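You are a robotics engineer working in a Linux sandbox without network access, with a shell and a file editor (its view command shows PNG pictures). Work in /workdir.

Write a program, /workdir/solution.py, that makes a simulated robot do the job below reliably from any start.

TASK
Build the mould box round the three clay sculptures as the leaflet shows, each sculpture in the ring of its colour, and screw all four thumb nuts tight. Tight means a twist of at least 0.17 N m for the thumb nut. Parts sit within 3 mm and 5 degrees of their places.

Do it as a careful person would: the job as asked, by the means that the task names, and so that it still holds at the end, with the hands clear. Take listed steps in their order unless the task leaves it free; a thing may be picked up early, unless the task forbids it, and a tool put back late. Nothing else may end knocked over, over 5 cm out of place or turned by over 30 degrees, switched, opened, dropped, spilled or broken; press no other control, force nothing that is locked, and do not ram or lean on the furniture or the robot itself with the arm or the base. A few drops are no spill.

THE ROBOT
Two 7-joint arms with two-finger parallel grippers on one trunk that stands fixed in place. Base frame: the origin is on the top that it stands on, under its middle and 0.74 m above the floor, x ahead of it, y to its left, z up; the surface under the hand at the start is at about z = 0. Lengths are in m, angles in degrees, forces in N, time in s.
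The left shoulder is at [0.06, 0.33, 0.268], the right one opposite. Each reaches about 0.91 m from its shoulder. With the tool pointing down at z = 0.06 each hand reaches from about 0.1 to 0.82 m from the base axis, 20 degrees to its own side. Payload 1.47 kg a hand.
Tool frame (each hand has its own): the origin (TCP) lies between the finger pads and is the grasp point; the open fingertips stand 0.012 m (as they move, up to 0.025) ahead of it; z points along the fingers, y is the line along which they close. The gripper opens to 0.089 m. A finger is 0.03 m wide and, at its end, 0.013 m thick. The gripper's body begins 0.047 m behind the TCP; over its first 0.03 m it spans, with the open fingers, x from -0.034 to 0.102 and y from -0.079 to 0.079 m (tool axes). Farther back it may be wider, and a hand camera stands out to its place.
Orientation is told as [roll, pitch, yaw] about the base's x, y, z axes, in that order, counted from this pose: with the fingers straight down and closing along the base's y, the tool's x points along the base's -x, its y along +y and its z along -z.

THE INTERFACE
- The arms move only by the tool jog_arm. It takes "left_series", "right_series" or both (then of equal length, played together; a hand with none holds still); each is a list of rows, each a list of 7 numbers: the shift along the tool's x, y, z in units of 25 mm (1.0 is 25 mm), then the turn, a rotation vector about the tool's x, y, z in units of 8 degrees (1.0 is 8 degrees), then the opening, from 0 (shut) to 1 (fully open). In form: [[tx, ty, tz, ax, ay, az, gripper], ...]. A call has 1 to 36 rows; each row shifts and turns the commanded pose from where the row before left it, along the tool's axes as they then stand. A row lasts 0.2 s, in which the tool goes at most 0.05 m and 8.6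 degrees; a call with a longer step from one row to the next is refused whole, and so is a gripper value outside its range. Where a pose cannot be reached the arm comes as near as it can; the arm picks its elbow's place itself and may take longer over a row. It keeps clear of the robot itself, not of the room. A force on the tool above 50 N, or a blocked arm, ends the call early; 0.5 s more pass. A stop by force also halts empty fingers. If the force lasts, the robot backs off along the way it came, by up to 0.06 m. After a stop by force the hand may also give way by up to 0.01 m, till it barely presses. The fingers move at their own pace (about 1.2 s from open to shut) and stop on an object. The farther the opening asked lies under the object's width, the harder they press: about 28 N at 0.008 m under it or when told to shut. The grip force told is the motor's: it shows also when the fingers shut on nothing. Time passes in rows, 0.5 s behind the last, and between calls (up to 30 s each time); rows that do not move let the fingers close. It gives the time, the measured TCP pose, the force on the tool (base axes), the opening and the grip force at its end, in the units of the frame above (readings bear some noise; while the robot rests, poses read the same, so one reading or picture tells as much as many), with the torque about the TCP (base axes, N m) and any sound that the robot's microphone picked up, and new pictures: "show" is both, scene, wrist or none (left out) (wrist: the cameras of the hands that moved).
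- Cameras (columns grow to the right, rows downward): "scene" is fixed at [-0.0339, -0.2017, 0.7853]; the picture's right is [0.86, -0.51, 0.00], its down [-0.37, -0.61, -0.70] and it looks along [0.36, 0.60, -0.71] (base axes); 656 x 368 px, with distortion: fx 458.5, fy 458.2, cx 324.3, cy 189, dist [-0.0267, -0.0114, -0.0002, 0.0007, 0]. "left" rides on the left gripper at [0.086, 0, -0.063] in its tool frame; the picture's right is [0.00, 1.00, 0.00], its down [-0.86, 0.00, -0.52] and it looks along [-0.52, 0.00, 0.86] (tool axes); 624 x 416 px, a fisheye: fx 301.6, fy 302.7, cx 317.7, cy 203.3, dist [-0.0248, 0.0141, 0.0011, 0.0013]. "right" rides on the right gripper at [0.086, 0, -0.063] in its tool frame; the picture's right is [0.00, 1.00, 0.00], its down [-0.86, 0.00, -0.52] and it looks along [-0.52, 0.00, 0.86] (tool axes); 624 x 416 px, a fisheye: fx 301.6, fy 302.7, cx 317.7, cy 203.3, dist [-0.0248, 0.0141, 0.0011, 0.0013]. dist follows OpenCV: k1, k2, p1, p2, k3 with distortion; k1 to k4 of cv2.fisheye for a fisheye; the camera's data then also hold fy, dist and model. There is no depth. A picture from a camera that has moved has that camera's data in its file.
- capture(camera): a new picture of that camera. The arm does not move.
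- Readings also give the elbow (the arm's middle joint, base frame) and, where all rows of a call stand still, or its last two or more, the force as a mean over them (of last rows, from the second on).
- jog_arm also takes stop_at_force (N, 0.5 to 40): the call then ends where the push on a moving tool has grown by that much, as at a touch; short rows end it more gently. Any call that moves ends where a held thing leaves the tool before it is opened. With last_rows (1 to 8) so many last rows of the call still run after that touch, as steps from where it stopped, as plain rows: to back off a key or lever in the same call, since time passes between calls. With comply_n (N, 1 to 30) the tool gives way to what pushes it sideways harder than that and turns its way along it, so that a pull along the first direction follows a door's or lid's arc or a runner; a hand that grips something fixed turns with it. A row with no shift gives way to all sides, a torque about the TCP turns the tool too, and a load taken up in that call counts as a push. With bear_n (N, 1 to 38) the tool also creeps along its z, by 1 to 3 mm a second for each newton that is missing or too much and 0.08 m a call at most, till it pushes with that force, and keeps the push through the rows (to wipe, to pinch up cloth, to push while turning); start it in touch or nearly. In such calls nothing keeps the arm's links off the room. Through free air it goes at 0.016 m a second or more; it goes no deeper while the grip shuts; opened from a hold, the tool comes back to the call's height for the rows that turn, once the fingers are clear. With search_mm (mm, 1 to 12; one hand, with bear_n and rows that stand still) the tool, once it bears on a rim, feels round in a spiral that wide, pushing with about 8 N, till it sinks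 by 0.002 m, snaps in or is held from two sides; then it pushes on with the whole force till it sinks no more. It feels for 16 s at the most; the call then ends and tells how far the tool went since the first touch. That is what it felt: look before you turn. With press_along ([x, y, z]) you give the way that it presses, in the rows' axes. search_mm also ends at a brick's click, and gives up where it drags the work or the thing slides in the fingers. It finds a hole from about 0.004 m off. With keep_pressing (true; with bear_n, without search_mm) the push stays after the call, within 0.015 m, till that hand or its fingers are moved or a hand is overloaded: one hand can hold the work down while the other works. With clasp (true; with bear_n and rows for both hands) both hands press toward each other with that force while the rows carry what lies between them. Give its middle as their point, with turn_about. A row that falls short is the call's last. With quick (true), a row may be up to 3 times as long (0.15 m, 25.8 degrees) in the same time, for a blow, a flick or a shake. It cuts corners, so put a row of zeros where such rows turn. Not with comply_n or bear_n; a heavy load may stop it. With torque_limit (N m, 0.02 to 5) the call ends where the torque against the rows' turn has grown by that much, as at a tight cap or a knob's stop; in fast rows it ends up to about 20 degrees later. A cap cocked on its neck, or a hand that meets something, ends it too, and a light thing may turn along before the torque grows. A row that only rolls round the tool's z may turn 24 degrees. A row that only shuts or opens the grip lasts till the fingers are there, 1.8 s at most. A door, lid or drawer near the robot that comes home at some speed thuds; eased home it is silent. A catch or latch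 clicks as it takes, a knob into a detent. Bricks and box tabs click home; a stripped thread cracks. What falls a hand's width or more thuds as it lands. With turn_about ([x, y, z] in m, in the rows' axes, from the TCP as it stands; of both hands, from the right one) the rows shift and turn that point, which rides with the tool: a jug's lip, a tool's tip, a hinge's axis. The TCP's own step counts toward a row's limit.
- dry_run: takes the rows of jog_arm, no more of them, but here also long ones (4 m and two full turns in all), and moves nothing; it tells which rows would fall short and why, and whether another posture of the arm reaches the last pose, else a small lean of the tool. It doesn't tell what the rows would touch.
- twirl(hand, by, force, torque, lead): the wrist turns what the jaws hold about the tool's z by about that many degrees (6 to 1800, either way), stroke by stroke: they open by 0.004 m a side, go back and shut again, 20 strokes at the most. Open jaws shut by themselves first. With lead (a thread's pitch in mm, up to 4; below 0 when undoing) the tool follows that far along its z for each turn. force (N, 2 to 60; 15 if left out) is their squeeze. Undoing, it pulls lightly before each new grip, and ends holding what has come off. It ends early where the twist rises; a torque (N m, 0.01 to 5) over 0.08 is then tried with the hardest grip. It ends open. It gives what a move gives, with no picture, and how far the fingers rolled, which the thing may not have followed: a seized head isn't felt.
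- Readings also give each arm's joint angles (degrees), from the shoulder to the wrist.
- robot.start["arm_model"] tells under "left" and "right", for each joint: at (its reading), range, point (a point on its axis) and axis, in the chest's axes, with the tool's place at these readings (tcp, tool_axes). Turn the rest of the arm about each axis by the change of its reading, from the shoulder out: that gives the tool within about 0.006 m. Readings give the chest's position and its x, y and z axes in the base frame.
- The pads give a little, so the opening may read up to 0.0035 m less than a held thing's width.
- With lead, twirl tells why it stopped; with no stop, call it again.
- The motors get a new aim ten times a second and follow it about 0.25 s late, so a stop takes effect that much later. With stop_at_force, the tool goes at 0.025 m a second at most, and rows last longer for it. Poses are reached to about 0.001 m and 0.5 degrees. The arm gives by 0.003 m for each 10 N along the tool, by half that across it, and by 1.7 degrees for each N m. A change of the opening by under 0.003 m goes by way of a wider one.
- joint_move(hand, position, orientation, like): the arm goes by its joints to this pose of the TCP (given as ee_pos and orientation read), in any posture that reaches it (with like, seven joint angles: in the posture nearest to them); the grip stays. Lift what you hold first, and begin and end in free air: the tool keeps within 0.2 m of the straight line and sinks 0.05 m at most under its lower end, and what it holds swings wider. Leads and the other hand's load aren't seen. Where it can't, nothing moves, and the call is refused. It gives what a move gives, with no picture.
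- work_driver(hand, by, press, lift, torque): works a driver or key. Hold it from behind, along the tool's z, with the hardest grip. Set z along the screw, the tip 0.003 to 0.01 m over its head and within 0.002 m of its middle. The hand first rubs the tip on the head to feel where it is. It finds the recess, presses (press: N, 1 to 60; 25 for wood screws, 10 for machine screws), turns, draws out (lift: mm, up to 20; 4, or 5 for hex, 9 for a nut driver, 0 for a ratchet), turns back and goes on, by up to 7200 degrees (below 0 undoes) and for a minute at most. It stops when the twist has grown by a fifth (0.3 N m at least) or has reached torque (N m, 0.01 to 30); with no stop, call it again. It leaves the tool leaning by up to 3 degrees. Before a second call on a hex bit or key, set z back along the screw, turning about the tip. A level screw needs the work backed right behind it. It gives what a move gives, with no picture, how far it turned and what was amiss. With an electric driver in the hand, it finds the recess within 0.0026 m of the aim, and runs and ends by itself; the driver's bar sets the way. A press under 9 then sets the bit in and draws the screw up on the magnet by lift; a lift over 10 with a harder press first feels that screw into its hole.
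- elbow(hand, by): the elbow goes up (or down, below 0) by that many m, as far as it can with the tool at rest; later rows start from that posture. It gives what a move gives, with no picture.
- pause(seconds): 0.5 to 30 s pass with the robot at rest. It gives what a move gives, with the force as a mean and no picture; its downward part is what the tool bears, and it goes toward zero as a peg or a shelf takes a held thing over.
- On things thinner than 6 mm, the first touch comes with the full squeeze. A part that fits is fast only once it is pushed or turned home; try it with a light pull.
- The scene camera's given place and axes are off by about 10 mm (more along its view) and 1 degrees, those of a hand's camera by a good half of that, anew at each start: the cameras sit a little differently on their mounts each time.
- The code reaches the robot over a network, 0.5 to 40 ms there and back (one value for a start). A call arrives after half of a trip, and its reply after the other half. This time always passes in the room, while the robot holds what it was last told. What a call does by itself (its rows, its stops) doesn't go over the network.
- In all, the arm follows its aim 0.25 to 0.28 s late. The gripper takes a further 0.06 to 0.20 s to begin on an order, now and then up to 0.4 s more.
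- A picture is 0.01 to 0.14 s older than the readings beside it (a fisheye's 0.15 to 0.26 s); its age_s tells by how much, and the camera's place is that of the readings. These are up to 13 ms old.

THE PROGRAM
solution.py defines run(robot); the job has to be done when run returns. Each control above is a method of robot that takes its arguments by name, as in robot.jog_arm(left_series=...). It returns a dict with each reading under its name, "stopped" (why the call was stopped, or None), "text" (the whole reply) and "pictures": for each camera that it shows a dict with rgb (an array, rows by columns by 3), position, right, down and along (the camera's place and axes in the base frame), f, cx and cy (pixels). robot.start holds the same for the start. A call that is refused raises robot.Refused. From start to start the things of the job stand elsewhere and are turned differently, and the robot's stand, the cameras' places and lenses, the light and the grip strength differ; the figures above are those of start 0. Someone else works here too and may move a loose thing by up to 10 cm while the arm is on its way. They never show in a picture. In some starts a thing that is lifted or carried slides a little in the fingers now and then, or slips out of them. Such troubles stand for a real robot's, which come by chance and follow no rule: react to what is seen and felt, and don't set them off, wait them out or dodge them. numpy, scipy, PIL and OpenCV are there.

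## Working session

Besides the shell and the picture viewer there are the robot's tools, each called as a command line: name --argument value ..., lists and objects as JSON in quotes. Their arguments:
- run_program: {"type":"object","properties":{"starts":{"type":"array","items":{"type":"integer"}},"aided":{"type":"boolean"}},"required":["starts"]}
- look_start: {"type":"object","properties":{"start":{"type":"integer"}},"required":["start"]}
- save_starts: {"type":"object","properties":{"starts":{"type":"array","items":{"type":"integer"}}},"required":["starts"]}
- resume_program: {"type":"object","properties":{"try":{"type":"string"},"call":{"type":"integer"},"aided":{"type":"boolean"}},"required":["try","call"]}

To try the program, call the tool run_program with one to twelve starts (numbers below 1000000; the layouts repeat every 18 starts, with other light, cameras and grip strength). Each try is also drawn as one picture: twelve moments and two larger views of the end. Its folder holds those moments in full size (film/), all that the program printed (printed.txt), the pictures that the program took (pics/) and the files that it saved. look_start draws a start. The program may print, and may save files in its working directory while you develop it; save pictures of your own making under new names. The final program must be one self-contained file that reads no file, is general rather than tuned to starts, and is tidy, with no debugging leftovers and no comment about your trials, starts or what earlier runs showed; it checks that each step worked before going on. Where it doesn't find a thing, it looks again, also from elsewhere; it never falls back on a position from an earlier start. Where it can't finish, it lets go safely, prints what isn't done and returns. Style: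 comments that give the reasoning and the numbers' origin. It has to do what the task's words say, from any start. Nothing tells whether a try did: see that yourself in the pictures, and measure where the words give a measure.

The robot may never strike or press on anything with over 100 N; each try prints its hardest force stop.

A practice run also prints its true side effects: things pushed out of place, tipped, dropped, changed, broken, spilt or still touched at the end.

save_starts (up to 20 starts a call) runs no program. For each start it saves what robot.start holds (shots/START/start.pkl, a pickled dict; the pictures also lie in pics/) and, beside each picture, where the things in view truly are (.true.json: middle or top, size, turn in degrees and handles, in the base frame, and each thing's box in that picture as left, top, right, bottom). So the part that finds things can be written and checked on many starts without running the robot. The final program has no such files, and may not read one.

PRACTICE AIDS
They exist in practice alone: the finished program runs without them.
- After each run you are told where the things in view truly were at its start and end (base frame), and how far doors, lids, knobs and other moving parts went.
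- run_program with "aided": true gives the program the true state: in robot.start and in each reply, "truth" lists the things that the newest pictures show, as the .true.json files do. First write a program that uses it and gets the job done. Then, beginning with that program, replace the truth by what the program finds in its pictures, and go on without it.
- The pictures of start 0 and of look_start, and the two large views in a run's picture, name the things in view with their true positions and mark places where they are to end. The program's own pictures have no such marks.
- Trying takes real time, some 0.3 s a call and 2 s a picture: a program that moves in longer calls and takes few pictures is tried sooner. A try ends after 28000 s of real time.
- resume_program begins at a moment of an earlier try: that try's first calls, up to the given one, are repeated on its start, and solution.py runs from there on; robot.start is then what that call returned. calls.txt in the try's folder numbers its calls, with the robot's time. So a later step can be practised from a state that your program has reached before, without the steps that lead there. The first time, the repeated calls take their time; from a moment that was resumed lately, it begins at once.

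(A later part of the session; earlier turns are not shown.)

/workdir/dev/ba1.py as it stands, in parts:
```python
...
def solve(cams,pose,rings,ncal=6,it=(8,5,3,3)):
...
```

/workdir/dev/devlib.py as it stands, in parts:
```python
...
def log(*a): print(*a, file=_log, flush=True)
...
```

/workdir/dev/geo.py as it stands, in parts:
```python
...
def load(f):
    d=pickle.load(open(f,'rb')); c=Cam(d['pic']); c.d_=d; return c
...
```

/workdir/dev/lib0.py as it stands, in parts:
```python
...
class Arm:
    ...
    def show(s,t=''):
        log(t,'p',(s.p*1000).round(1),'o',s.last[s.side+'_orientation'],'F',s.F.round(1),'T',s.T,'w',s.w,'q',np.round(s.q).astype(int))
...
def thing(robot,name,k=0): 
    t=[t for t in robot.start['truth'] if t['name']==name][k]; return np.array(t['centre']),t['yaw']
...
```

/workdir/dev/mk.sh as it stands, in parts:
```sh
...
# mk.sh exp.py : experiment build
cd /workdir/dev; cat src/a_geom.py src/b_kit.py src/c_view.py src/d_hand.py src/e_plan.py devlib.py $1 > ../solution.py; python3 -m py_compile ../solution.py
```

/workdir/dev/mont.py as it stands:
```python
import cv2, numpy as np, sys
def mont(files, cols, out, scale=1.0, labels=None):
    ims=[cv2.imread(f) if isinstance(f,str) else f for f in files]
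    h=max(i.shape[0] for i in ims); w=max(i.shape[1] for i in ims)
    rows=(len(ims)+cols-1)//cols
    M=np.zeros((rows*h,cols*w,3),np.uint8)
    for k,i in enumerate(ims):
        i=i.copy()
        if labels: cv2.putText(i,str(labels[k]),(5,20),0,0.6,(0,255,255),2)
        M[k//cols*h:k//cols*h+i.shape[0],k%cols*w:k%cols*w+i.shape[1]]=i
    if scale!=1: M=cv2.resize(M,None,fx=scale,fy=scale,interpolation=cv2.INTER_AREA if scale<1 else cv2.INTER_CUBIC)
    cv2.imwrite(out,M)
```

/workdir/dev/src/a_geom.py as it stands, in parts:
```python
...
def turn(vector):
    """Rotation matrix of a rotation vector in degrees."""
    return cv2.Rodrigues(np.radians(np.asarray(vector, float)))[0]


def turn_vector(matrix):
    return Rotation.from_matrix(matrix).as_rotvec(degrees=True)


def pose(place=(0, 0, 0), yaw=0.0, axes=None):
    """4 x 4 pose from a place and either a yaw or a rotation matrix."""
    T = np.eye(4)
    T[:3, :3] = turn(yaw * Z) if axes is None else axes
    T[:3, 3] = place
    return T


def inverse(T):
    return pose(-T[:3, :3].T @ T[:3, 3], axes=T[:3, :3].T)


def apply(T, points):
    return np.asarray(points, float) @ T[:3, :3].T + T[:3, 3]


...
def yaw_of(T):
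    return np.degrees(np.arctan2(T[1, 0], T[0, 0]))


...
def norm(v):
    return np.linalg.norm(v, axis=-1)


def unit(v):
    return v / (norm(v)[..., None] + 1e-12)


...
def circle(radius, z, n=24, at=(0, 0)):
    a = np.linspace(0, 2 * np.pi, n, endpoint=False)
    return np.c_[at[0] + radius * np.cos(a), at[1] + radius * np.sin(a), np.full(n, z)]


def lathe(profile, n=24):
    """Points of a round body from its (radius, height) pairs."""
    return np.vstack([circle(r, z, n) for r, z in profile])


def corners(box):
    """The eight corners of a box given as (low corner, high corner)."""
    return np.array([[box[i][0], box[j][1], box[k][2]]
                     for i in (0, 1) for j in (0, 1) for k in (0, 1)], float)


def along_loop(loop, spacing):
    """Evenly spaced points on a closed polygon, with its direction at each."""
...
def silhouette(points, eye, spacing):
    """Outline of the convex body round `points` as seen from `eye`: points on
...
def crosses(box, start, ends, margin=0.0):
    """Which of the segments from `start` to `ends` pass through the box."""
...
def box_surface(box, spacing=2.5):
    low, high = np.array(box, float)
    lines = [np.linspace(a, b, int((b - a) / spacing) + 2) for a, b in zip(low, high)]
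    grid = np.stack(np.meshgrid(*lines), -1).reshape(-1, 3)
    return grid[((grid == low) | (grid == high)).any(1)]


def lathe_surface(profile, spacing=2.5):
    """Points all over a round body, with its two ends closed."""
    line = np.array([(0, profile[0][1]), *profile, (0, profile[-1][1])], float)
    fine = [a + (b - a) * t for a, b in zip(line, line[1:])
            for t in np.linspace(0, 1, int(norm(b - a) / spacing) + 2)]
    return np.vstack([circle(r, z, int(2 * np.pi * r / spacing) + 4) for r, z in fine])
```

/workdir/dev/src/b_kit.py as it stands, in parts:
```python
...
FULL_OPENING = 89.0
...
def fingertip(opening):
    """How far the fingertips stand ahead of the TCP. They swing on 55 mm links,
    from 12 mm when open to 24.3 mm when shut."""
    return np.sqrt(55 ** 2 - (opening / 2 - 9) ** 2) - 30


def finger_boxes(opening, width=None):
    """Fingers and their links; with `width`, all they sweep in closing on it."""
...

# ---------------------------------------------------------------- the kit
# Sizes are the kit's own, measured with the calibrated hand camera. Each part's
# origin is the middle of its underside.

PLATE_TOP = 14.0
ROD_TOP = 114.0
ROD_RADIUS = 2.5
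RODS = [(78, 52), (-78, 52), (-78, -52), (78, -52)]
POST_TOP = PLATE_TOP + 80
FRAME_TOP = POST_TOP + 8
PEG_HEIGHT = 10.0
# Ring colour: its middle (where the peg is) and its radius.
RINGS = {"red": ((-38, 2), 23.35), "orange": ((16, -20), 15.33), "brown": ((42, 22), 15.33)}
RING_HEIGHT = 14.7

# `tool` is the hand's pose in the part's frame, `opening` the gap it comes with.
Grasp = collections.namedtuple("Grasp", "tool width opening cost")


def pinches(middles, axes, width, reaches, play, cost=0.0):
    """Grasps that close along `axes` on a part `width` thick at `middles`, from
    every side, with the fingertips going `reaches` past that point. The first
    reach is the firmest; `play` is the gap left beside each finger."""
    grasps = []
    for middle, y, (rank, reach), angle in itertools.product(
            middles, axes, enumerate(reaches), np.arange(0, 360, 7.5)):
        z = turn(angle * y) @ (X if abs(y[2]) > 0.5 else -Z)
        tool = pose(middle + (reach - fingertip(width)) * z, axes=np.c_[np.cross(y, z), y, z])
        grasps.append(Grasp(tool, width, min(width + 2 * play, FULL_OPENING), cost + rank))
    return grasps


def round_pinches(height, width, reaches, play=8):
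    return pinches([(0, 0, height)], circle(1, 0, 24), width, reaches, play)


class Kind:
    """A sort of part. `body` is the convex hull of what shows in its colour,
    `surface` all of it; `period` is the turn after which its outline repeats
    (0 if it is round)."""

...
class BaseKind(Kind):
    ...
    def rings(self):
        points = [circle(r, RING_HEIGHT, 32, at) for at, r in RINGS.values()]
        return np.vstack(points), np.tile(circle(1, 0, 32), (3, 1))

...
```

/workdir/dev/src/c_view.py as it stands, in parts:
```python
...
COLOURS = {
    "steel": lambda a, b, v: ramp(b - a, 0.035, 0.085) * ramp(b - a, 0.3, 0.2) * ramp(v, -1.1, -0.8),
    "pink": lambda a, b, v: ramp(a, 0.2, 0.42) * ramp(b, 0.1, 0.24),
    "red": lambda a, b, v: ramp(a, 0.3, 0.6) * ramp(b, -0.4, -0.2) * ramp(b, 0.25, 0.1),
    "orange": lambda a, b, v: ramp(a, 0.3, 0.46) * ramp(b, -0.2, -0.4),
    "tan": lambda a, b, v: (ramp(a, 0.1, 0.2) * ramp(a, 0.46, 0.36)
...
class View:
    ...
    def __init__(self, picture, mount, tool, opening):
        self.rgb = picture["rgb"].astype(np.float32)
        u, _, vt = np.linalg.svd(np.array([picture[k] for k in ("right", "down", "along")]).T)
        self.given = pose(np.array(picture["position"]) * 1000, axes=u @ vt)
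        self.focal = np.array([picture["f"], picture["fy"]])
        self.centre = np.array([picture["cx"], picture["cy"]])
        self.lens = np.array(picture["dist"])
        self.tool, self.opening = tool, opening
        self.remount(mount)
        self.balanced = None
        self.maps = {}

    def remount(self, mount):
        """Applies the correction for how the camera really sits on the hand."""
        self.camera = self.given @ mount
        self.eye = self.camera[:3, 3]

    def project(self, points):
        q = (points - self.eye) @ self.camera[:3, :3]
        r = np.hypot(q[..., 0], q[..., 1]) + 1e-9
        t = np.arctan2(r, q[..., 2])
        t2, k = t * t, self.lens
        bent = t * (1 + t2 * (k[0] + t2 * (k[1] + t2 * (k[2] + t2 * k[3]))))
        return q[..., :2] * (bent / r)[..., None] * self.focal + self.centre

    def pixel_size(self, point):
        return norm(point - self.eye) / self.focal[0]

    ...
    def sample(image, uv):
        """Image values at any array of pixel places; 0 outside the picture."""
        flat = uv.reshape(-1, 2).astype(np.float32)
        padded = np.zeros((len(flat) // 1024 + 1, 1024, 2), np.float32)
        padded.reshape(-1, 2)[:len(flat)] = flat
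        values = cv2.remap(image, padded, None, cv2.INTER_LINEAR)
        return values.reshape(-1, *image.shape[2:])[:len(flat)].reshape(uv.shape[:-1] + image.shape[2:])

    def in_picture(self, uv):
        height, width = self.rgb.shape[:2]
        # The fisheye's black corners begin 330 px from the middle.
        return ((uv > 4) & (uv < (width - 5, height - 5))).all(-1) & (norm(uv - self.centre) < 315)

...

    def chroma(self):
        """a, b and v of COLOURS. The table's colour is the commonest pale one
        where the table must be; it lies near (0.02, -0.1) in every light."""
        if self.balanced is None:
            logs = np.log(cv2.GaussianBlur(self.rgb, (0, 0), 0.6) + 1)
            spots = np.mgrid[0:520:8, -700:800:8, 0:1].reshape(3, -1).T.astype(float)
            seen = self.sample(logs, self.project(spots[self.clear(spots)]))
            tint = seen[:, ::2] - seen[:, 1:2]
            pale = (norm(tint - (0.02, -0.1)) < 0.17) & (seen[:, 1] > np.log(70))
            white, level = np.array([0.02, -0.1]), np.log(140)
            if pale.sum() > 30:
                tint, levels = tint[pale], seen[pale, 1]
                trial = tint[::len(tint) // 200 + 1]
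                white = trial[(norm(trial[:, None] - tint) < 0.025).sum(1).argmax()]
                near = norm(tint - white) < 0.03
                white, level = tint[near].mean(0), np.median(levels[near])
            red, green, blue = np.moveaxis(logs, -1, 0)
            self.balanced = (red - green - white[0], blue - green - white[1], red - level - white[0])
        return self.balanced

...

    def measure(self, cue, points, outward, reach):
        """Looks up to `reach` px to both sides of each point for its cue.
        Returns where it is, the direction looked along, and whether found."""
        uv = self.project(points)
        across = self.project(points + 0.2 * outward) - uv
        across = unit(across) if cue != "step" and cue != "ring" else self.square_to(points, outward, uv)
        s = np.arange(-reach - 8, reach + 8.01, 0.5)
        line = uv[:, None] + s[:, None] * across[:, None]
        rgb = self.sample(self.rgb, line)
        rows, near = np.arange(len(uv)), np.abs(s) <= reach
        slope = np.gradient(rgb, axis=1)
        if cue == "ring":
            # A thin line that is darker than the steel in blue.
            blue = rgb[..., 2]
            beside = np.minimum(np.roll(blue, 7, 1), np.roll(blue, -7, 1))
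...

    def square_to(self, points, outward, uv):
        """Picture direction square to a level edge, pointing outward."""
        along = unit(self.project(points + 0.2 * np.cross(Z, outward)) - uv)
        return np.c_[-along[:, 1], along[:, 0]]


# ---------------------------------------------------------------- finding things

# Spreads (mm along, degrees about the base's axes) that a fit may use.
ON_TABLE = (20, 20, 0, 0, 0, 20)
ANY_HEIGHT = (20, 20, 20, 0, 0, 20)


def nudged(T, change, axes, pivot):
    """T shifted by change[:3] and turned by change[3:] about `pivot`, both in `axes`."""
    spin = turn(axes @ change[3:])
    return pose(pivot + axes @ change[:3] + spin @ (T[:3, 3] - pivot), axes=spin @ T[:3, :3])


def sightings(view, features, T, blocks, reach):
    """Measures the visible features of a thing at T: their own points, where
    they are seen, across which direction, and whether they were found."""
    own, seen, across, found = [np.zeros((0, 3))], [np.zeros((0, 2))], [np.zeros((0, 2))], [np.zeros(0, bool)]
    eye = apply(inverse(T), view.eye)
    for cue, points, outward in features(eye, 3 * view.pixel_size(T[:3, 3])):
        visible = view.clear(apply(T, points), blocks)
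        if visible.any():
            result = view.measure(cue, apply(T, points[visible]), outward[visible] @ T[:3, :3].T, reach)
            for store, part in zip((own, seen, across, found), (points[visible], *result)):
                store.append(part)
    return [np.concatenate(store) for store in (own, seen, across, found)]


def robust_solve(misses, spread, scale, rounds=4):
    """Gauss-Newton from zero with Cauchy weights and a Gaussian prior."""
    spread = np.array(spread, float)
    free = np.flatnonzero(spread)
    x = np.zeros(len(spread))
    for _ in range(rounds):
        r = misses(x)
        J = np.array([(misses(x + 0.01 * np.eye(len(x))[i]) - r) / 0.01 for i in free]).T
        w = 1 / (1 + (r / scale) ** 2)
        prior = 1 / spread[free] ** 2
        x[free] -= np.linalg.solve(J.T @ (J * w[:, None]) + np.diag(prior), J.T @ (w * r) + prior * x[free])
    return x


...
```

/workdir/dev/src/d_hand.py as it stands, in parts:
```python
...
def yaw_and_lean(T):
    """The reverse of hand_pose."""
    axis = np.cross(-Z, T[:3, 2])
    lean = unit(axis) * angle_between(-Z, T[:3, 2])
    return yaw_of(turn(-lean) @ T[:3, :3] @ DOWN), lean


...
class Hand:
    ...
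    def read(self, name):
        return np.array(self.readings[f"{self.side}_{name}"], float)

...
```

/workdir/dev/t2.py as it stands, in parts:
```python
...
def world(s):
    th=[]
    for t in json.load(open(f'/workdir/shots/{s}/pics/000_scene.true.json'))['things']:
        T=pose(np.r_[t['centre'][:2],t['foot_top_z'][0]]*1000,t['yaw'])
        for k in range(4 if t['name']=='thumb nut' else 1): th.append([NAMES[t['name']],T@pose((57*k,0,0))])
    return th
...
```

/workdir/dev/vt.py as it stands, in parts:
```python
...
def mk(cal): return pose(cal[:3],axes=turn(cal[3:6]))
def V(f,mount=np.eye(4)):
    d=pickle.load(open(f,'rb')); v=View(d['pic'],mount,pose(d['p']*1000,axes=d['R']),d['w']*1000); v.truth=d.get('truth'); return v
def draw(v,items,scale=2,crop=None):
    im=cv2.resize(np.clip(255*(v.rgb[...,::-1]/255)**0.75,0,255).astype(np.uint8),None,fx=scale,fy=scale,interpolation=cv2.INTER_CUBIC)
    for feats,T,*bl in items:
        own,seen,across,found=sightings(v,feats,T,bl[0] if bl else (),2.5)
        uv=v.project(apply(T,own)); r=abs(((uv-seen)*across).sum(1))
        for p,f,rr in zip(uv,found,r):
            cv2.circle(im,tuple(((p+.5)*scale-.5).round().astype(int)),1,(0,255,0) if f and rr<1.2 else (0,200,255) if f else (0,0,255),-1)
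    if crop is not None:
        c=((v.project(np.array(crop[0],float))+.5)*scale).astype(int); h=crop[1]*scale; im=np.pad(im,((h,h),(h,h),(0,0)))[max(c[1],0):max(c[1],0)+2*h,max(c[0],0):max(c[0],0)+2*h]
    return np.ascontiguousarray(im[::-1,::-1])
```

View /workdir/v/a.png

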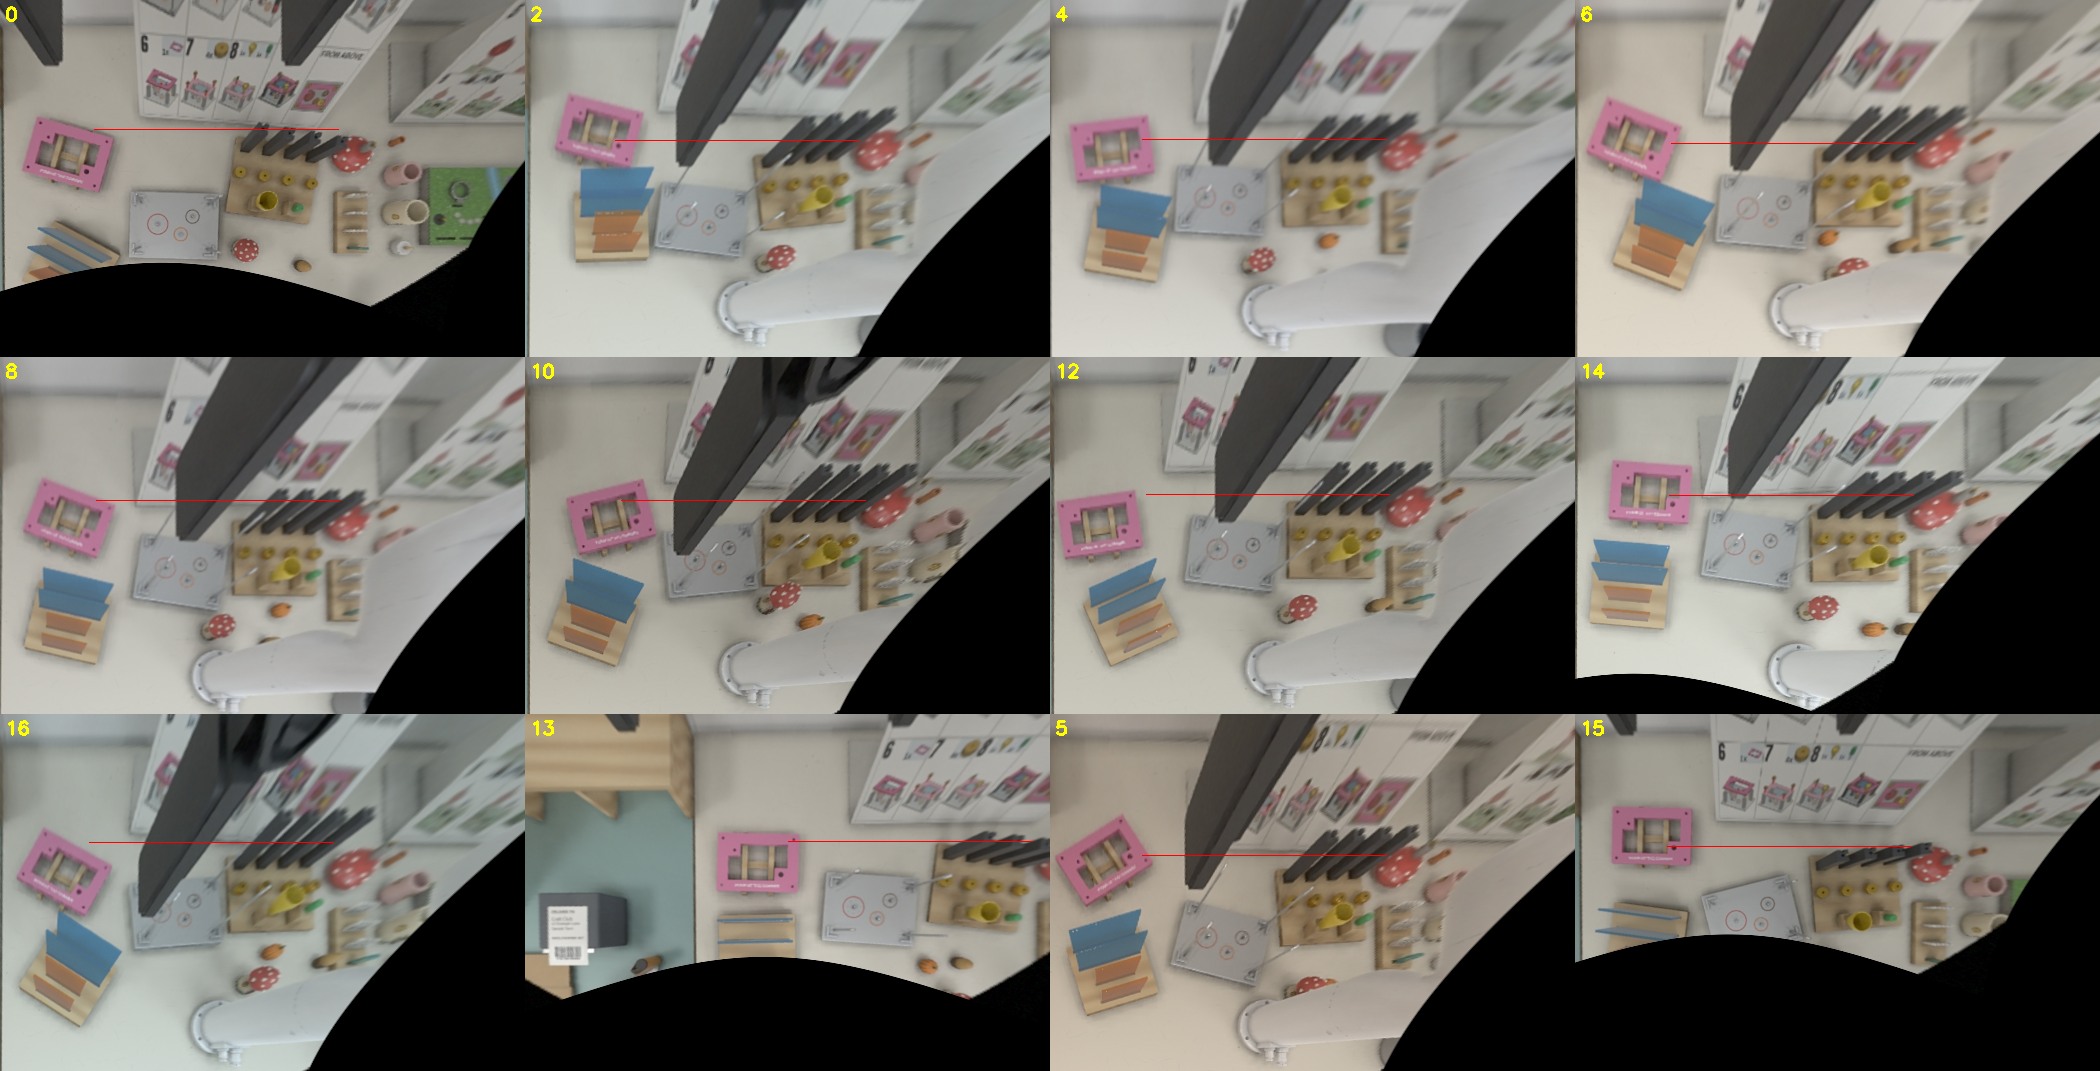

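```bash
cd /workdir/dev; python3 - <<'E'
s=open('src/b_kit.py').read()
head=s[:s.index('# ---------------------------------------------------------------- the kit')]
kit='''# ---------------------------------------------------------------- the kit
# Sizes are the kit's own, measured with the calibrated hand camera. Each part's
# origin is the middle of its underside.

PLATE_TOP = 14.0
ROD_TOP = 114.0
ROD_RADIUS = 2.5
# Each rod with the turn that points its post's two grooves along the walls.
RODS = {(-78, -52): 0, (78, -52): 90, (78, 52): 180, (-78, 52): -90}
POST_TOP = PLATE_TOP + 80
FRAME_TOP = POST_TOP + 8
PEG_HEIGHT = 10.0
# Ring colour: its middle (where the peg is) and its radius.
RINGS = {"red": ((-38, 2), 23.35), "orange": ((16, -20), 15.33), "brown": ((42, 22), 15.33)}
RING_HEIGHT = 14.7
FUNNEL_HOLE, PIN_HOLE = (52, -26), (-52, 26)
STEM = 18.0                # funnel and pin go this far into the frame, then sit on it
THREAD = 4.5               # height above the frame at which a nut meets the thread
PITCH = 0.8                # M5

# `tool` is the hand's pose in the part's frame, `opening` the gap it comes with.
Grasp = collections.namedtuple("Grasp", "tool width opening cost")


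def pinches(middles, axes, width, reaches, play, cost=0.0):
    """Grasps that close along `axes` on a part `width` thick at `middles`, from
    every side, with the fingertips going `reaches` past that point. The first
    reach is the firmest; `play` is the gap left beside each finger."""
    grasps = []
    for middle, y, (rank, reach), angle in itertools.product(
            middles, axes, enumerate(reaches), np.arange(0, 360, 7.5)):
        z = turn(angle * y) @ (X if abs(y[2]) > 0.5 else -Z)
        tool = pose(middle + (reach - fingertip(width)) * z, axes=np.c_[np.cross(y, z), y, z])
        grasps.append(Grasp(tool, width, min(width + 2 * play, FULL_OPENING), cost + rank))
    return grasps


def round_pinches(height, width, reaches, play=8):
    return pinches([(0, 0, height)], circle(1, 0, 24), width, reaches, play)


def half_turn(axis, height):
    """The pose that turns a part over about a level axis at this height."""
    return pose((0, 0, 2 * height), axes=turn(180 * unit(axis)))


def edge(points, way, eye):
    """Points of an edge running along `way`, and the direction across it."""
    return points, unit(np.cross(way, points - eye))


def rim(at, radius, z, eye, n):
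    return edge(circle(radius, z, n, at), np.cross(Z, circle(1, 0, n)), eye)


class Kind:
    """A sort of thing. `body` is the convex hull of what shows in its colour,
    `surface` all of it, and `blocks` are boxes that hide what lies behind it."""

    same = [np.eye(4)]         # turns that leave it just as it was
    alike = [np.eye(4)]        # turns that leave only its outline as it was
    period = 360               # turn about its own z after which the outline repeats

    def __init__(self, name, colour, body, surface, grasps=(), blocks=None):
        self.name, self.colour, self.body, self.surface = name, colour, body, surface
        self.grasps = grasps
        self.blocks = blocks or [(surface.min(0), surface.max(0))]
        self.middle = (body.min(0) + body.max(0)) / 2
        self.size = norm(np.ptp(surface, axis=0))

    def outline(self, eye, spacing):
        return silhouette(self.body, eye, spacing)

    def features(self, eye, spacing):
        """What a picture from `eye` should show, as (cue, points, across)."""
        return [(self.colour, *self.outline(eye, spacing))]


class RoundKind(Kind):
    """`profile` is the coloured part as (radius, height); `below` and `above`
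    are of other colours or too thin to be seen well."""

    same = [pose(yaw=yaw) for yaw in range(0, 360, 15)]
    period = 0

    def __init__(self, name, colour, profile, grasps, below=(), above=()):
        super().__init__(name, colour, lathe(profile), lathe_surface([*below, *profile, *above]), grasps)


class PostKind(Kind):
    """A post has a groove, 6.2 wide and 5 deep, in its +x and its +y face."""

    same = [np.eye(4), half_turn(X + Y, 40)]
    alike = [pose(yaw=yaw) for yaw in (0, 90, 180, 270)]
    period = 90

    def __init__(self):
        box, axes = ((-11, -11, 0), (11, 11, 80)), [X, Y, -X, -Y]
        grasps = (pinches([(0, 0, 64)], axes, 22, [14, 8, 3], 7)
                  + pinches([(0, 0, z) for z in (48, 32, 16)], axes, 22, [8, 3], 7, 3))
        super().__init__("corner post", "dark", corners(box), box_surface(box), grasps)

    def features(self, eye, spacing):
        found = super().features(eye, spacing)
        ends = [z for z, faces in ((0, eye[2] < -20), (80, eye[2] > 100)) if faces]
        for out, side in ((X, Y), (Y, X)):
            lips = [11 * out + s * side for s in (-3.1, 3.1)]
            if unit(eye - self.middle - 11 * out) @ out > 0.35:
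                points = np.array([lip + z * Z for lip in lips for z in range(8, 80, 8)])
                found.append(("step", *edge(points, Z, eye)))
            for z in ends:
                flanks = np.array([lip - depth * out + z * Z for lip in lips for depth in (1.5, 2.5, 3.5)])
                floor = np.array([6 * out + s * side + z * Z for s in (-1.5, 0, 1.5)])
                found += [("step", *edge(flanks, out, eye)), ("step", *edge(floor, side, eye))]
        return found


class WallKind(Kind):
    """Walls are pinched by their faces; one that lies flat, across its edges."""

    same = [np.eye(4), pose(yaw=180), half_turn(X, 40), half_turn(Y, 40)]
    period = 180

    def __init__(self, name, colour, length):
        box, faces, end = ((-length / 2, -2.5, 0), (length / 2, 2.5, 80)), [Y, -Y], length / 2 - 14
        grasps = pinches([(0, 0, 70)], faces, 5, [12], 8)
        grasps += pinches([(x, 0, z) for x in (-24, 24) for z in (70, 10)] + [(0, 0, 10)], faces, 5, [12], 8, 3)
        grasps += pinches([(x, 0, z) for x in (-end, end) for z in (66, 14)], faces, 5, [10], 8, 6)
        grasps += pinches([(x, 0, 40) for x in (-end, 0, end)], [Z, -Z], 80, [1, -4, -8], 8, 8)
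        super().__init__(name, colour, corners(box), box_surface(box), grasps)


class FrameKind(Kind):
    """The clamp frame also shows the edges of its window and of its holes."""

    alike = [np.eye(4), pose(yaw=180)]
    period = 180
    WINDOW = np.array([(-66, -40), (-66, 14), (-40, 14), (-40, 40),
                       (66, 40), (66, -14), (38, -14), (38, -40)], float)
    HOLES = {FUNNEL_HOLE: 6.0, PIN_HOLE: 3.5, **{rod: 3.3 for rod in RODS}}

    def __init__(self):
        bars = [((-90, -64, 0), (90, -40, 8)), ((-90, 40, 0), (90, 64, 8)),
                ((-90, -40, 0), (-66, 40, 8)), ((66, -40, 0), (90, 40, 8)),
                ((-66, 14, 0), (-40, 40, 8)), ((38, -40, 0), (66, -14, 8))]
        grasps = pinches([(0, 52, 4), (0, -52, 4)], [Y, -Y], 24, [6, 2], 9)
        grasps += pinches([(78, 13, 4), (-78, -13, 4)], [X, -X], 24, [6, 2], 9, 5)
        super().__init__("clamp frame", "pink", corners(((-90, -64, 0), (90, 64, 8))),
                         np.vstack([box_surface(bar) for bar in bars]), grasps, bars)

    def outline(self, eye, spacing):
        outer, outer_out = silhouette(self.body, eye, spacing)
        on, way = along_loop(np.c_[self.WINDOW, np.zeros(8)], spacing)
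        out = np.cross(way, Z)
        # A window side that faces the eye ends at its far edge, others at the near one.
        on[:, 2] = 8 * ((np.sum(out * (eye - on), axis=1) > 0) != (eye[2] > 4))
        return np.vstack([outer, on]), np.vstack([outer_out, out])

    def features(self, eye, spacing):
        return super().features(eye, spacing) + [
            ("step", *rim(at, radius, 8 * (eye[2] > 4), eye, 8 if at in RODS else 32))
            for at, radius in self.HOLES.items()]


class BaseKind(Kind):
    """The base shows its plate's upper edge, the rods and the rings."""

    alike = [np.eye(4), pose(yaw=180)]
    period = 180
    EDGE = np.array([(x, y, PLATE_TOP) for x, y in ((-103, -77), (103, -77), (103, 77), (-103, 77))])

    def __init__(self):
        plate = ((-103, -77, 0), (103, 77, PLATE_TOP))
        rods = [((x - 2.5, y - 2.5, PLATE_TOP), (x + 2.5, y + 2.5, ROD_TOP)) for x, y in RODS]
        pegs = [((x - 3, y - 3, PLATE_TOP), (x + 3, y + 3, PLATE_TOP + PEG_HEIGHT))
                for (x, y), _ in RINGS.values()]
        super().__init__("base", "steel", corners(plate),
                         np.vstack([box_surface(box) for box in [plate] + rods + pegs]), blocks=[plate])

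    def outline(self, eye, spacing):
        on, way = along_loop(self.EDGE, spacing)
        return on, np.cross(way, Z)

    def features(self, eye, spacing):
        rods = np.array([(x, y, z) for x, y in RODS for z in np.arange(27, ROD_TOP - 2, 4)])
        return ([("step", *edge(*along_loop(self.EDGE, spacing), eye)), ("rod", *edge(rods, Z, eye))]
                + [("ring", *rim(at, radius, RING_HEIGHT, eye, 32)) for at, radius in RINGS.values()])


class StandKind(Kind):
    """A wooden stand. It is found by the parts that it `holds`, as (kind, pose)."""

    def __init__(self, name, boxes, holds):
        surface = np.vstack([box_surface(box) for box in boxes])
        super().__init__(name, None, surface, surface, blocks=boxes)
        self.holds = holds

    def features(self, eye, spacing):
        return []


BASE, FRAME, POST = BaseKind(), FrameKind(), PostKind()
SHORT_WALL = WallKind("short wall", "amber", 91)
LONG_WALL = WallKind("long wall", "blue", 143)
ACORN = RoundKind("acorn", "tan",
                  [(10, 0), (12.3, 5), (13.7, 12), (13, 18), (11.8, 22), (10, 26), (7.5, 30), (4, 34), (0.5, 37)],
                  round_pinches(12, 27.5, [9, 6, 3]))
PUMPKIN = RoundKind("pumpkin", "orange", [(9.5, 0), (13.3, 4), (15.7, 8), (17, 14), (15.7, 20), (12, 24), (8, 26)],
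                    round_pinches(14, 33.5, [10, 7, 4]), above=[(2.4, 26), (2.4, 33)])
COTTAGE = RoundKind("cottage", "red", [(25.8, 30), (25, 36), (22, 42), (17, 48), (10, 53), (2, 56)],
                    round_pinches(33, 51, [13, 8]), below=[(20.5, 0), (18, 30)])
NUT = RoundKind("thumb nut", "yellow", [(12.2, 5), (12.2, 14)],
                round_pinches(9.5, 24.5, [7.5, 4.5, 2], 7), below=[(6.5, 0), (6.5, 5)])
FUNNEL = RoundKind("funnel", "yellow", [(9.1, 18), (17.7, 39), (19.2, 45), (19.8, 54)],
                   round_pinches(50, 39, [11, 6]), below=[(5.3, 0), (5.3, 18)])
PIN = RoundKind("depth pin", "green", [(8, 18), (8, 38)],
                round_pinches(29, 16, [8, 4, 1]), below=[(3, 0), (3, 18)])

TRAY = StandKind("tray", [((-100, -90, 0), (100, 90, 8)), ((-50, -80, 8), (-20, -50, 30)), ((32, -78, 8), (58, -52, 30))],
                 [(POST, pose((x, 65, 8))) for x in (-78, -26, 26, 78)]
                 + [(NUT, pose((x, 2, 8))) for x in (-84, -27, 30, 87)]
                 + [(FUNNEL, pose((-34.5, -64.5, 12))), (PIN, pose((45.5, -64.5, 12)))])
RACK = StandKind("rack", [((-86, -79, 0), (86, 79, 17))],
                 [(kind, pose((0, y, 5))) for kind, y in
                  ((SHORT_WALL, -63), (SHORT_WALL, -21), (LONG_WALL, 21), (LONG_WALL, 63))])
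TRESTLE = StandKind("trestle", [((-34, -66, 0), (-22, 66, 14)), ((22, -66, 0), (34, 66, 14))],
                    [(FRAME, pose((0, 0, 14)))])
'''
open('src/b_kit.py','w').write(head+kit)

s=open('src/c_view.py').read()
a=s.index('    def remount'); b=s.index('    def project')
s=s[:a]+'''    def remount(self, mount):
        """Applies the correction for how the camera really sits on the hand."""
        self.camera = self.given @ mount
        self.eye = self.camera[:3, 3]

'''+s[b:]
a=s.index('    def in_picture'); b=s.index('    def chroma')
s=s[:a]+'''    def cover(self, mask, points, grow):
        """Blanks in `mask` what the convex body round the points covers."""
        hull = cv2.convexHull(np.int32(np.round(self.project(points))))
        cv2.fillConvexPoly(mask, hull, 0)
        cv2.polylines(mask, [hull], True, 0, 2 * grow + 1)

    @functools.cached_property
    def open(self):
        """1 where the picture shows the room, 0 at its rim and on the fingers."""
        mask = np.zeros(self.rgb.shape[:2], np.float32)
        # The fisheye's black corners begin 330 px from the middle.
        cv2.circle(mask, np.int32(self.centre).tolist(), 315, 1, -1)
        mask[:4] = mask[-4:] = mask[:, :4] = mask[:, -4:] = 0
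        for box in finger_boxes(self.opening):
            self.cover(mask, apply(self.tool, box_surface(box, 10)), 2)
        return mask

    def clear(self, points, hiders=()):
        """Which points are in plain sight and not behind a (kind, pose) hider."""
        free = self.sample(self.open, self.project(points)) > 0.99
        # Stop 3 mm short, so that a thing is not hidden by what it rests on.
        ends = points + 3 * unit(self.eye - points)
        for kind, where in hiders:
            back = inverse(where)
            eye, own = apply(back, self.eye), apply(back, ends)
            for box in kind.blocks:
                free &= ~crosses(box, eye, own, 1.0)
        return free

'''+s[b:]
s=s.replace('''        across = self.project(points + 0.2 * outward) - uv
        across = unit(across) if cue != "step" and cue != "ring" else self.square_to(points, outward, uv)
''','''        across = unit(self.project(points + 0.2 * outward) - uv)
''')
s=s[:s.index('    def square_to')].rstrip()+'''


# ---------------------------------------------------------------- finding things
# A group is a list of (kind, pose within the group) that moves as one.

# Spreads (mm along, degrees about the base's axes) that a fit may use.
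ON_TABLE = (20, 20, 0, 0, 0, 20)
UPRIGHT = (20, 20, 20, 0, 0, 20)
ANYHOW = (20, 20, 20, 20, 20, 20)

# `support` is the share of the visible points that agree with the pose.
Fit = collections.namedtuple("Fit", "pose support points")


def alone(kind):
    return [(kind, np.eye(4))]


def nudged(T, change, axes, pivot):
    """T shifted by change[:3] and turned by change[3:] about `pivot`, both in `axes`."""
    spin = turn(axes @ change[3:])
    return pose(pivot + axes @ change[:3] + spin @ (T[:3, 3] - pivot), axes=spin @ T[:3, :3])


class Sighting:
    """Where one picture shows the features of a group that is about at T."""

    def __init__(self, view, group, T, hiders, reach):
        placed = [(kind, T @ offset) for kind, offset in group]
        own, seen, across = [np.zeros((0, 3))], [np.zeros((0, 2))], [np.zeros((0, 2))]
        self.view, self.visible = view, 0
        for i, (kind, where) in enumerate(placed):
            features = kind.features(apply(inverse(where), view.eye), 3 * view.pixel_size(where[:3, 3]))
            if not features:
                continue
            cues = np.concatenate([[cue] * len(points) for cue, points, _ in features])
            points = apply(where, np.vstack([feature[1] for feature in features]))
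            outward = np.vstack([feature[2] for feature in features]) @ where[:3, :3].T
            clear = view.clear(points, [*hiders, *placed[:i], *placed[i + 1:]])
            self.visible += clear.sum()
            for cue in np.unique(cues[clear]):
                these = clear & (cues == cue)
                uv, way, found = view.measure(cue, points[these], outward[these], reach)
                own.append(apply(inverse(T), points[these][found]))
                seen.append(uv[found])
                across.append(way[found])
        self.own, self.seen, self.across = map(np.concatenate, (own, seen, across))

    def misses(self, T):
        """How many pixels each feature would be off with the group at T."""
        return np.sum((self.view.project(apply(T, self.own)) - self.seen) * self.across, axis=1)


def robust_solve(misses, spread, scale):
    """Gauss-Newton from zero with Cauchy weights and a Gaussian prior."""
    spread = np.array(spread, float)
    free = np.flatnonzero(spread)
    prior = 1 / spread[free] ** 2
    x = np.zeros(len(spread))
    for _ in range(6):
        r = misses(x)
        J = np.array([(misses(x + 0.01 * np.eye(len(x))[i]) - r) / 0.01 for i in free]).T
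        # Neighbouring points share their errors, so many count for no more than 100.
        w = min(1, 100 / len(r)) / (1 + (r / scale) ** 2)
        x[free] -= np.linalg.solve(J.T @ (J * w[:, None]) + np.diag(prior), J.T @ (w * r) + prior * x[free])
    return x


def fit(views, group, T, hiders=(), spread=ON_TABLE, reaches=(6, 3, 2), about=None):
    """Moves the pose T until the group's features lie on what the pictures
    show. `about` is the frame in which the spreads hold."""
    about = pose(apply(T, group[0][0].middle)) if about is None else about
    moved = functools.partial(nudged, T, axes=about[:3, :3], pivot=about[:3, 3])
    for reach in reaches:
        sightings = [Sighting(view, group, T, hiders, reach) for view in views]
        visible = sum(s.visible for s in sightings)
        if sum(len(s.own) for s in sightings) < 12:
            return Fit(T, 0.0, visible)

        def misses(change):
            return np.concatenate([s.misses(moved(change)) for s in sightings])

        change = robust_solve(misses, spread, reach / 4)
        T = moved(change)
    return Fit(T, np.sum(np.abs(misses(change)) < 1.2) / visible, visible)


def best_of(fits):
    """The best supported fit; one seen at only a few points counts for less."""
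    return max(fits, key=lambda f: f.support * f.points / (f.points + 20), default=Fit(np.eye(4), 0.0, 0))


def calibrate(views, T):
    """Finds how the camera really sits on the hand, together with the base's
    pose, from pictures taken with the hand turned different ways."""
    def mount(x):
        return pose(x[:3], axes=turn(x[3:6]))

    def base(x):
        return nudged(T, np.r_[x[6:8], 0, 0, 0, x[8]], np.eye(3), T[:3, 3])

    def misses(x):
        for view in views:
            view.remount(mount(x))
        return np.concatenate([s.misses(base(x)) for s in sightings])

    # At first each picture is off in its own way, so each gets its own fit.
    group = alone(BASE)
    firsts = [fit([view], group, T, spread=(10, 10, 10, 1, 1, 3), reaches=(16, 10, 6, 3)) for view in views]
    sightings = [Sighting(view, group, first.pose, (), 2) for view, first in zip(views, firsts) if first.support > 0.5]
    if len(sightings) < 3:
        return np.eye(4), Fit(T, 0.0, 0)
    for scale in (8, 1, 0.5):
        x = robust_solve(misses, (8, 8, 8, 1, 1, 1, 20, 20, 10), scale)
        misses(x)
        sightings = [Sighting(view, group, base(x), (), 3) for view in views]
        for view in views:
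            view.remount(np.eye(4))
    for view in views:
        view.remount(mount(x))
    return mount(x), fit(views, group, base(x), reaches=(2,))


class Table:
    """The pictures laid over a grid of the table, at any height."""

    CELL = 3.0
    SPOTS = np.moveaxis(np.mgrid[-30:640:CELL, -460:900:CELL, 0:1], 0, -1)[:, :, 0]

    def __init__(self, views):
        self.views = views

    def layer(self, colour, z):
        """How much of the colour the pictures agree on at each spot. Only what
        really is at this height falls on the same spot in all of them."""
        total, count = 0, 0
        for view in self.views:
            uv = view.project(self.SPOTS + z * Z)
            seen = view.sample(view.open, uv)
            total, count = total + seen * view.sample(view.colour(colour), uv), count + seen
        return np.float32(total / np.maximum(count, 1))

    def search(self, group, most=4):
        """Upright poses at which each member's outline from above has its
        colour inside and not outside, best first."""
        members = [(kind, offset) for kind, offset in group if kind.colour]
        marks = collections.defaultdict(list)
        for kind, offset in members:
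            on, out = kind.outline(1e5 * Z, 3)
            key = kind.colour, round(np.median(apply(offset, on)[:, 2]))
            for gap, weight in ((-2.5, 1), (6, -0.8)):
                marks[key].append(np.c_[apply(offset, on + gap * out), np.full(len(on), weight / len(on))])
        marks = {key: np.vstack(parts) for key, parts in marks.items()}
        layers = {key: self.layer(*key) for key in marks}
        half = int(max(norm(m[:, :2]).max() for m in marks.values()) / self.CELL) + 1
        yaws = np.arange(0, (members[0][0].period or 1) if len(members) == 1 else 360, 3)
        scores = np.zeros((len(yaws), *self.SPOTS.shape[:2]), np.float32)
        for score, yaw, key in ((s, y, k) for s, y in zip(scores, yaws) for k in marks):
            kernel = np.zeros((2 * half + 1,) * 2, np.float32)
            cells = np.round(apply(pose(yaw=yaw), marks[key][:, :3])[:, :2] / self.CELL).astype(int) + half
            np.add.at(kernel, tuple(cells.T), marks[key][:, 3] / len(members))
            score += cv2.filter2D(layers[key], -1, kernel, borderType=cv2.BORDER_CONSTANT)
        best, poses = scores.max(0), []
        while len(poses) < most and best.max() > 0.15:
            cell = np.unravel_index(best.argmax(), best.shape)
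            poses.append(pose(self.SPOTS[cell], yaws[scores[:, cell[0], cell[1]].argmax()]))
            best[norm(self.SPOTS - self.SPOTS[cell]) < 20] = 0
        return poses
'''
s=s.replace('''        self.balanced = None
        self.maps = {}''','''        self.maps = {}''')
a=s.index('    def chroma'); b=s.index('    def measure')
s=s[:a]+'''    @functools.cached_property
    def chroma(self):
        """a, b and v of COLOURS. The table's colour is the commonest pale one
        where the table must be; it lies near (0.02, -0.1) in every light."""
        logs = np.log(cv2.GaussianBlur(self.rgb, (0, 0), 0.6) + 1)
        spots = np.mgrid[0:520:8, -700:800:8, 0:1].reshape(3, -1).T.astype(float)
        seen = self.sample(logs, self.project(spots[self.clear(spots)]))
        tint = seen[:, ::2] - seen[:, 1:2]
        pale = (norm(tint - (0.02, -0.1)) < 0.17) & (seen[:, 1] > np.log(70))
        white, level = np.array([0.02, -0.1]), np.log(140)
        if pale.sum() > 30:
            tint, levels = tint[pale], seen[pale, 1]
            trial = tint[::len(tint) // 200 + 1]
            white = trial[(norm(trial[:, None] - tint) < 0.025).sum(1).argmax()]
            near = norm(tint - white) < 0.03
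            white, level = tint[near].mean(0), np.median(levels[near])
        red, green, blue = np.moveaxis(logs, -1, 0)
        return red - green - white[0], blue - green - white[1], red - level - white[0]

    def colour(self, name):
        if name not in self.maps:
            self.maps[name] = COLOURS[name](*self.chroma).astype(np.float32)
        return self.maps[name]

'''+s[b:]
open('src/c_view.py','w').write(s)

s=open('vt.py').read()
a=s.index('    for feats,T'); b=s.index('    if crop')
s=s[:a]+'''    for group,T,*bl in items:
        hid=bl[0] if bl else []
        for kind,off in group:
            W=T@off
            for cue,pts,out in kind.features(apply(inverse(W),v.eye),3*v.pixel_size(W[:3,3])):
                P=apply(W,pts); c=v.clear(P,list(hid)+[(k,T@o) for k,o in group if o is not off])
                if not c.any(): continue
                seen,across,found=v.measure(cue,P[c],out[c]@W[:3,:3].T,2.5); uv=v.project(P[c]); r=abs(((uv-seen)*across).sum(1))
                for p,f,rr in zip(uv,found,r):
                    cv2.circle(im,tuple(((p+.5)*scale-.5).round().astype(int)),1,(0,255,0) if f and rr<1.2 else (0,200,255) if f else (0,0,255),-1)
'''+s[b:]
open('vt.py','w').write(s)
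E
cat > t4.py <<'E'
from vt import *
d='../runs/006_start1/'
al=[V(d+f'cal{i}.pkl') for i in range(21)]
for i,v in enumerate(al): print(i,v.eye.round(),round(yaw_and_lean(v.tool)[0]),end='; ')
print(); print('ref',pickle.load(open('cal2.pkl','rb'))[0])
t=time.time(); vs=al[:3]
c=Table(vs).search(alone(BASE)); print(time.time()-t,[(T[:2,3],yaw_of(T)) for T in c])
fs=[fit(vs[:1],alone(BASE),T@A,spread=(10,10,10,1,1,5),reaches=(12,8,4,2)) for T in c for A in BASE.alike]; print([(round(f.support,2),f.points) for f in fs])
B=best_of(fs).pose; B=pose((*B[:2,3],0),yaw_of(B))
for sel in (range(0,21,4),range(1,21,4),range(2,21,3),range(21)):
    vs=[V(d+f'cal{i}.pkl') for i in sel]; t=time.time()
    M,f=calibrate(vs,B); print(M[:3,3],turn_vector(M[:3,:3]),f.pose[:2,3],yaw_of(f.pose),f.support,time.time()-t)
E
python3 t4.py
```

```text
0 [205. 433. 242.] 0; 1 [300. 433. 246.] 0; 2 [228. 434. 318.] 0; 3 [247. 532. 242.] -45; 4 [314. 465. 246.] -45; 5 [261. 517. 320.] -45; 6 [347. 571. 243.] -90; 7 [346. 478. 245.] -90; 8 [347. 554. 318.] -90; 9 [446. 531. 240.] -135; 10 [380. 466. 246.] -135; 11 [430. 515. 318.] -135; 12 [486. 433. 242.] 180; 13 [393. 434. 247.] 180; 14 [466. 434. 318.] -180; 15 [446. 334. 242.] 135; 16 [381. 400. 248.] 135; 17 [431. 348. 318.] 135; 18 [347. 294. 242.] 90; 19 [348. 388. 247.] 90; 20 [347. 315. 319.] 90; 
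ref [-5.57  3.41 -1.28  0.42  0.36  0.33]
5.891463994979858 [(array([345., 437.]), np.float64(81.0)), (array([348., 458.]), np.float64(81.0)), (array([342., 416.]), np.float64(81.0)), (array([336., 389.]), np.float64(81.0))]
[(np.float64(0.68), np.int64(420)), (np.float64(0.91), np.int64(420)), (np.float64(0.32), np.int64(415)), (np.float64(0.32), np.int64(415)), (np.float64(0.33), np.int64(409)), (np.float64(0.3), np.int64(409)), (np.float64(0.25), np.int64(411)), (np.float64(0.28), np.int64(410))]
[-5.53  3.16 -1.62] [0.35 0.34 0.14] [346.67 432.63] -99.75251925548969 0.9580475998386446 1.0789823532104492
[-5.68  3.59 -1.96] [0.47 0.4  0.06] [346.57 432.78] -99.67703495090598 0.966933867735471 0.6478703022003174
[-4.59  3.62 -1.87] [0.43 0.2  0.33] [346.62 432.77] -99.97505542494949 0.969258589511754 0.8649029731750488
[-5.76  3.31 -1.75] [0.4  0.39 0.05] [346.68 432.67] -99.6553772759379 0.9619280475026196 2.0124824047088623
```

```bash
cd /workdir/dev; cat > t4.py <<'E'
from vt import *
from t2 import world
import cProfile,pstats
M=mk(np.array([-5.6,3.4,-1.6,.42,.38,.2])); d='../runs/006_start1/'
vs=[V(d+f'cal{i}.pkl',M) for i in (0,6,11,14,17,18)]
th=world(1)
def go():
  tb=Table(vs); items=[]
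  for name,g,z in [('base',alone(BASE),0),('tray',[(TRAY,np.eye(4))]+TRAY.holds,0),('rack',[(RACK,np.eye(4))]+RACK.holds,0),('trestle',[(TRESTLE,np.eye(4))]+TRESTLE.holds,0)]+[(k.name,alone(k),0) for k in (ACORN,PUMPKIN,COTTAGE)]:
    t=time.time(); c=tb.search(g); t1=time.time()-t
    fs=[fit(vs,g,T) for T in c]; b=best_of(fs); items.append((g,b.pose))
    print(name,f'{t1:.1f} {time.time()-t-t1:.1f}',[(f.pose[:2,3].round(1).tolist(),round(yaw_of(f.pose)),round(float(f.support),2),int(f.points)) for f in fs])
  return items
pr=cProfile.Profile(); items=pr.runcall(go); pstats.Stats(pr).sort_stats('tottime').print_stats(5)
print([(k.name[:5],T[:2,3].tolist()) for k,T in th[1:4]])
mont([draw(v,items,1.5) for v in vs[2:]],2,'../v/a.png')
E
python3 t4.py | grep -v "^$"
```

```text
base 4.0 0.7 [([346.8, 432.9], 80, 0.73, 2448), ([342.6, 409.1], 80, 0.38, 2430), ([351.0, 457.7], 80, 0.37, 2444), ([339.0, 388.0], 80, 0.34, 2410)]
tray 13.1 2.1 [([344.4, 197.2], -90, 0.71, 1804), ([344.4, 253.5], -91, 0.26, 2285), ([344.9, 143.1], -90, 0.46, 1457), ([346.9, 88.6], -88, 0.32, 1098)]
rack 5.2 0.6 [([231.6, 696.4], -99, 0.74, 826), ([231.7, 696.5], -100, 0.74, 826), ([231.5, 696.1], -100, 0.75, 824), ([190.3, 703.3], -100, 0.53, 656)]
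trestle 1.3 0.6 [([455.8, 671.1], 102, 0.7, 1308), ([453.9, 679.9], 102, 0.43, 1257), ([460.8, 645.5], 102, 0.27, 1464), ([464.4, 629.2], 102, 0.28, 1514)]
acorn 0.1 0.3 [([197.8, 163.9], 0, 0.78, 110), ([282.2, 150.0], 9, 0.11, 148), ([281.4, 231.5], 3, 0.24, 152), ([197.6, 163.8], -22, 0.77, 110)]
pumpkin 0.1 0.3 [([106.8, 207.6], -6, 1.0, 54), ([168.4, 779.9], 3, 0.22, 100), ([143.0, 689.5], 1, 0.23, 70), ([108.6, 746.6], -3, 0.15, 59)]
cottage 0.1 0.3 [([190.9, 288.2], 4, 0.57, 235), ([430.2, 31.2], -3, 0.21, 115), ([441.3, 42.5], 1, 0.17, 123), ([400.0, 57.4], 9, 0.2, 110)]
         1695673 function calls in 28.508 seconds
   Ordered by: internal time
   List reduced from 242 to 5 due to restriction <5>
   ncalls  tottime  percall  cumtime  percall filename:lineno(function)
      843   16.905    0.020   16.905    0.020 {filter2D}
        7    3.287    0.470   23.757    3.394 <string>:302(search)
    16574    1.686    0.000    1.686    0.000 <string>:46(project)
    59618    0.561    0.000    0.561    0.000 {method 'reduce' of 'numpy.ufunc' objects}
[('cotta', [192.0, 290.0]), ('pumpk', [108.0, 209.0]), ('acorn', [198.0, 166.0])]
```

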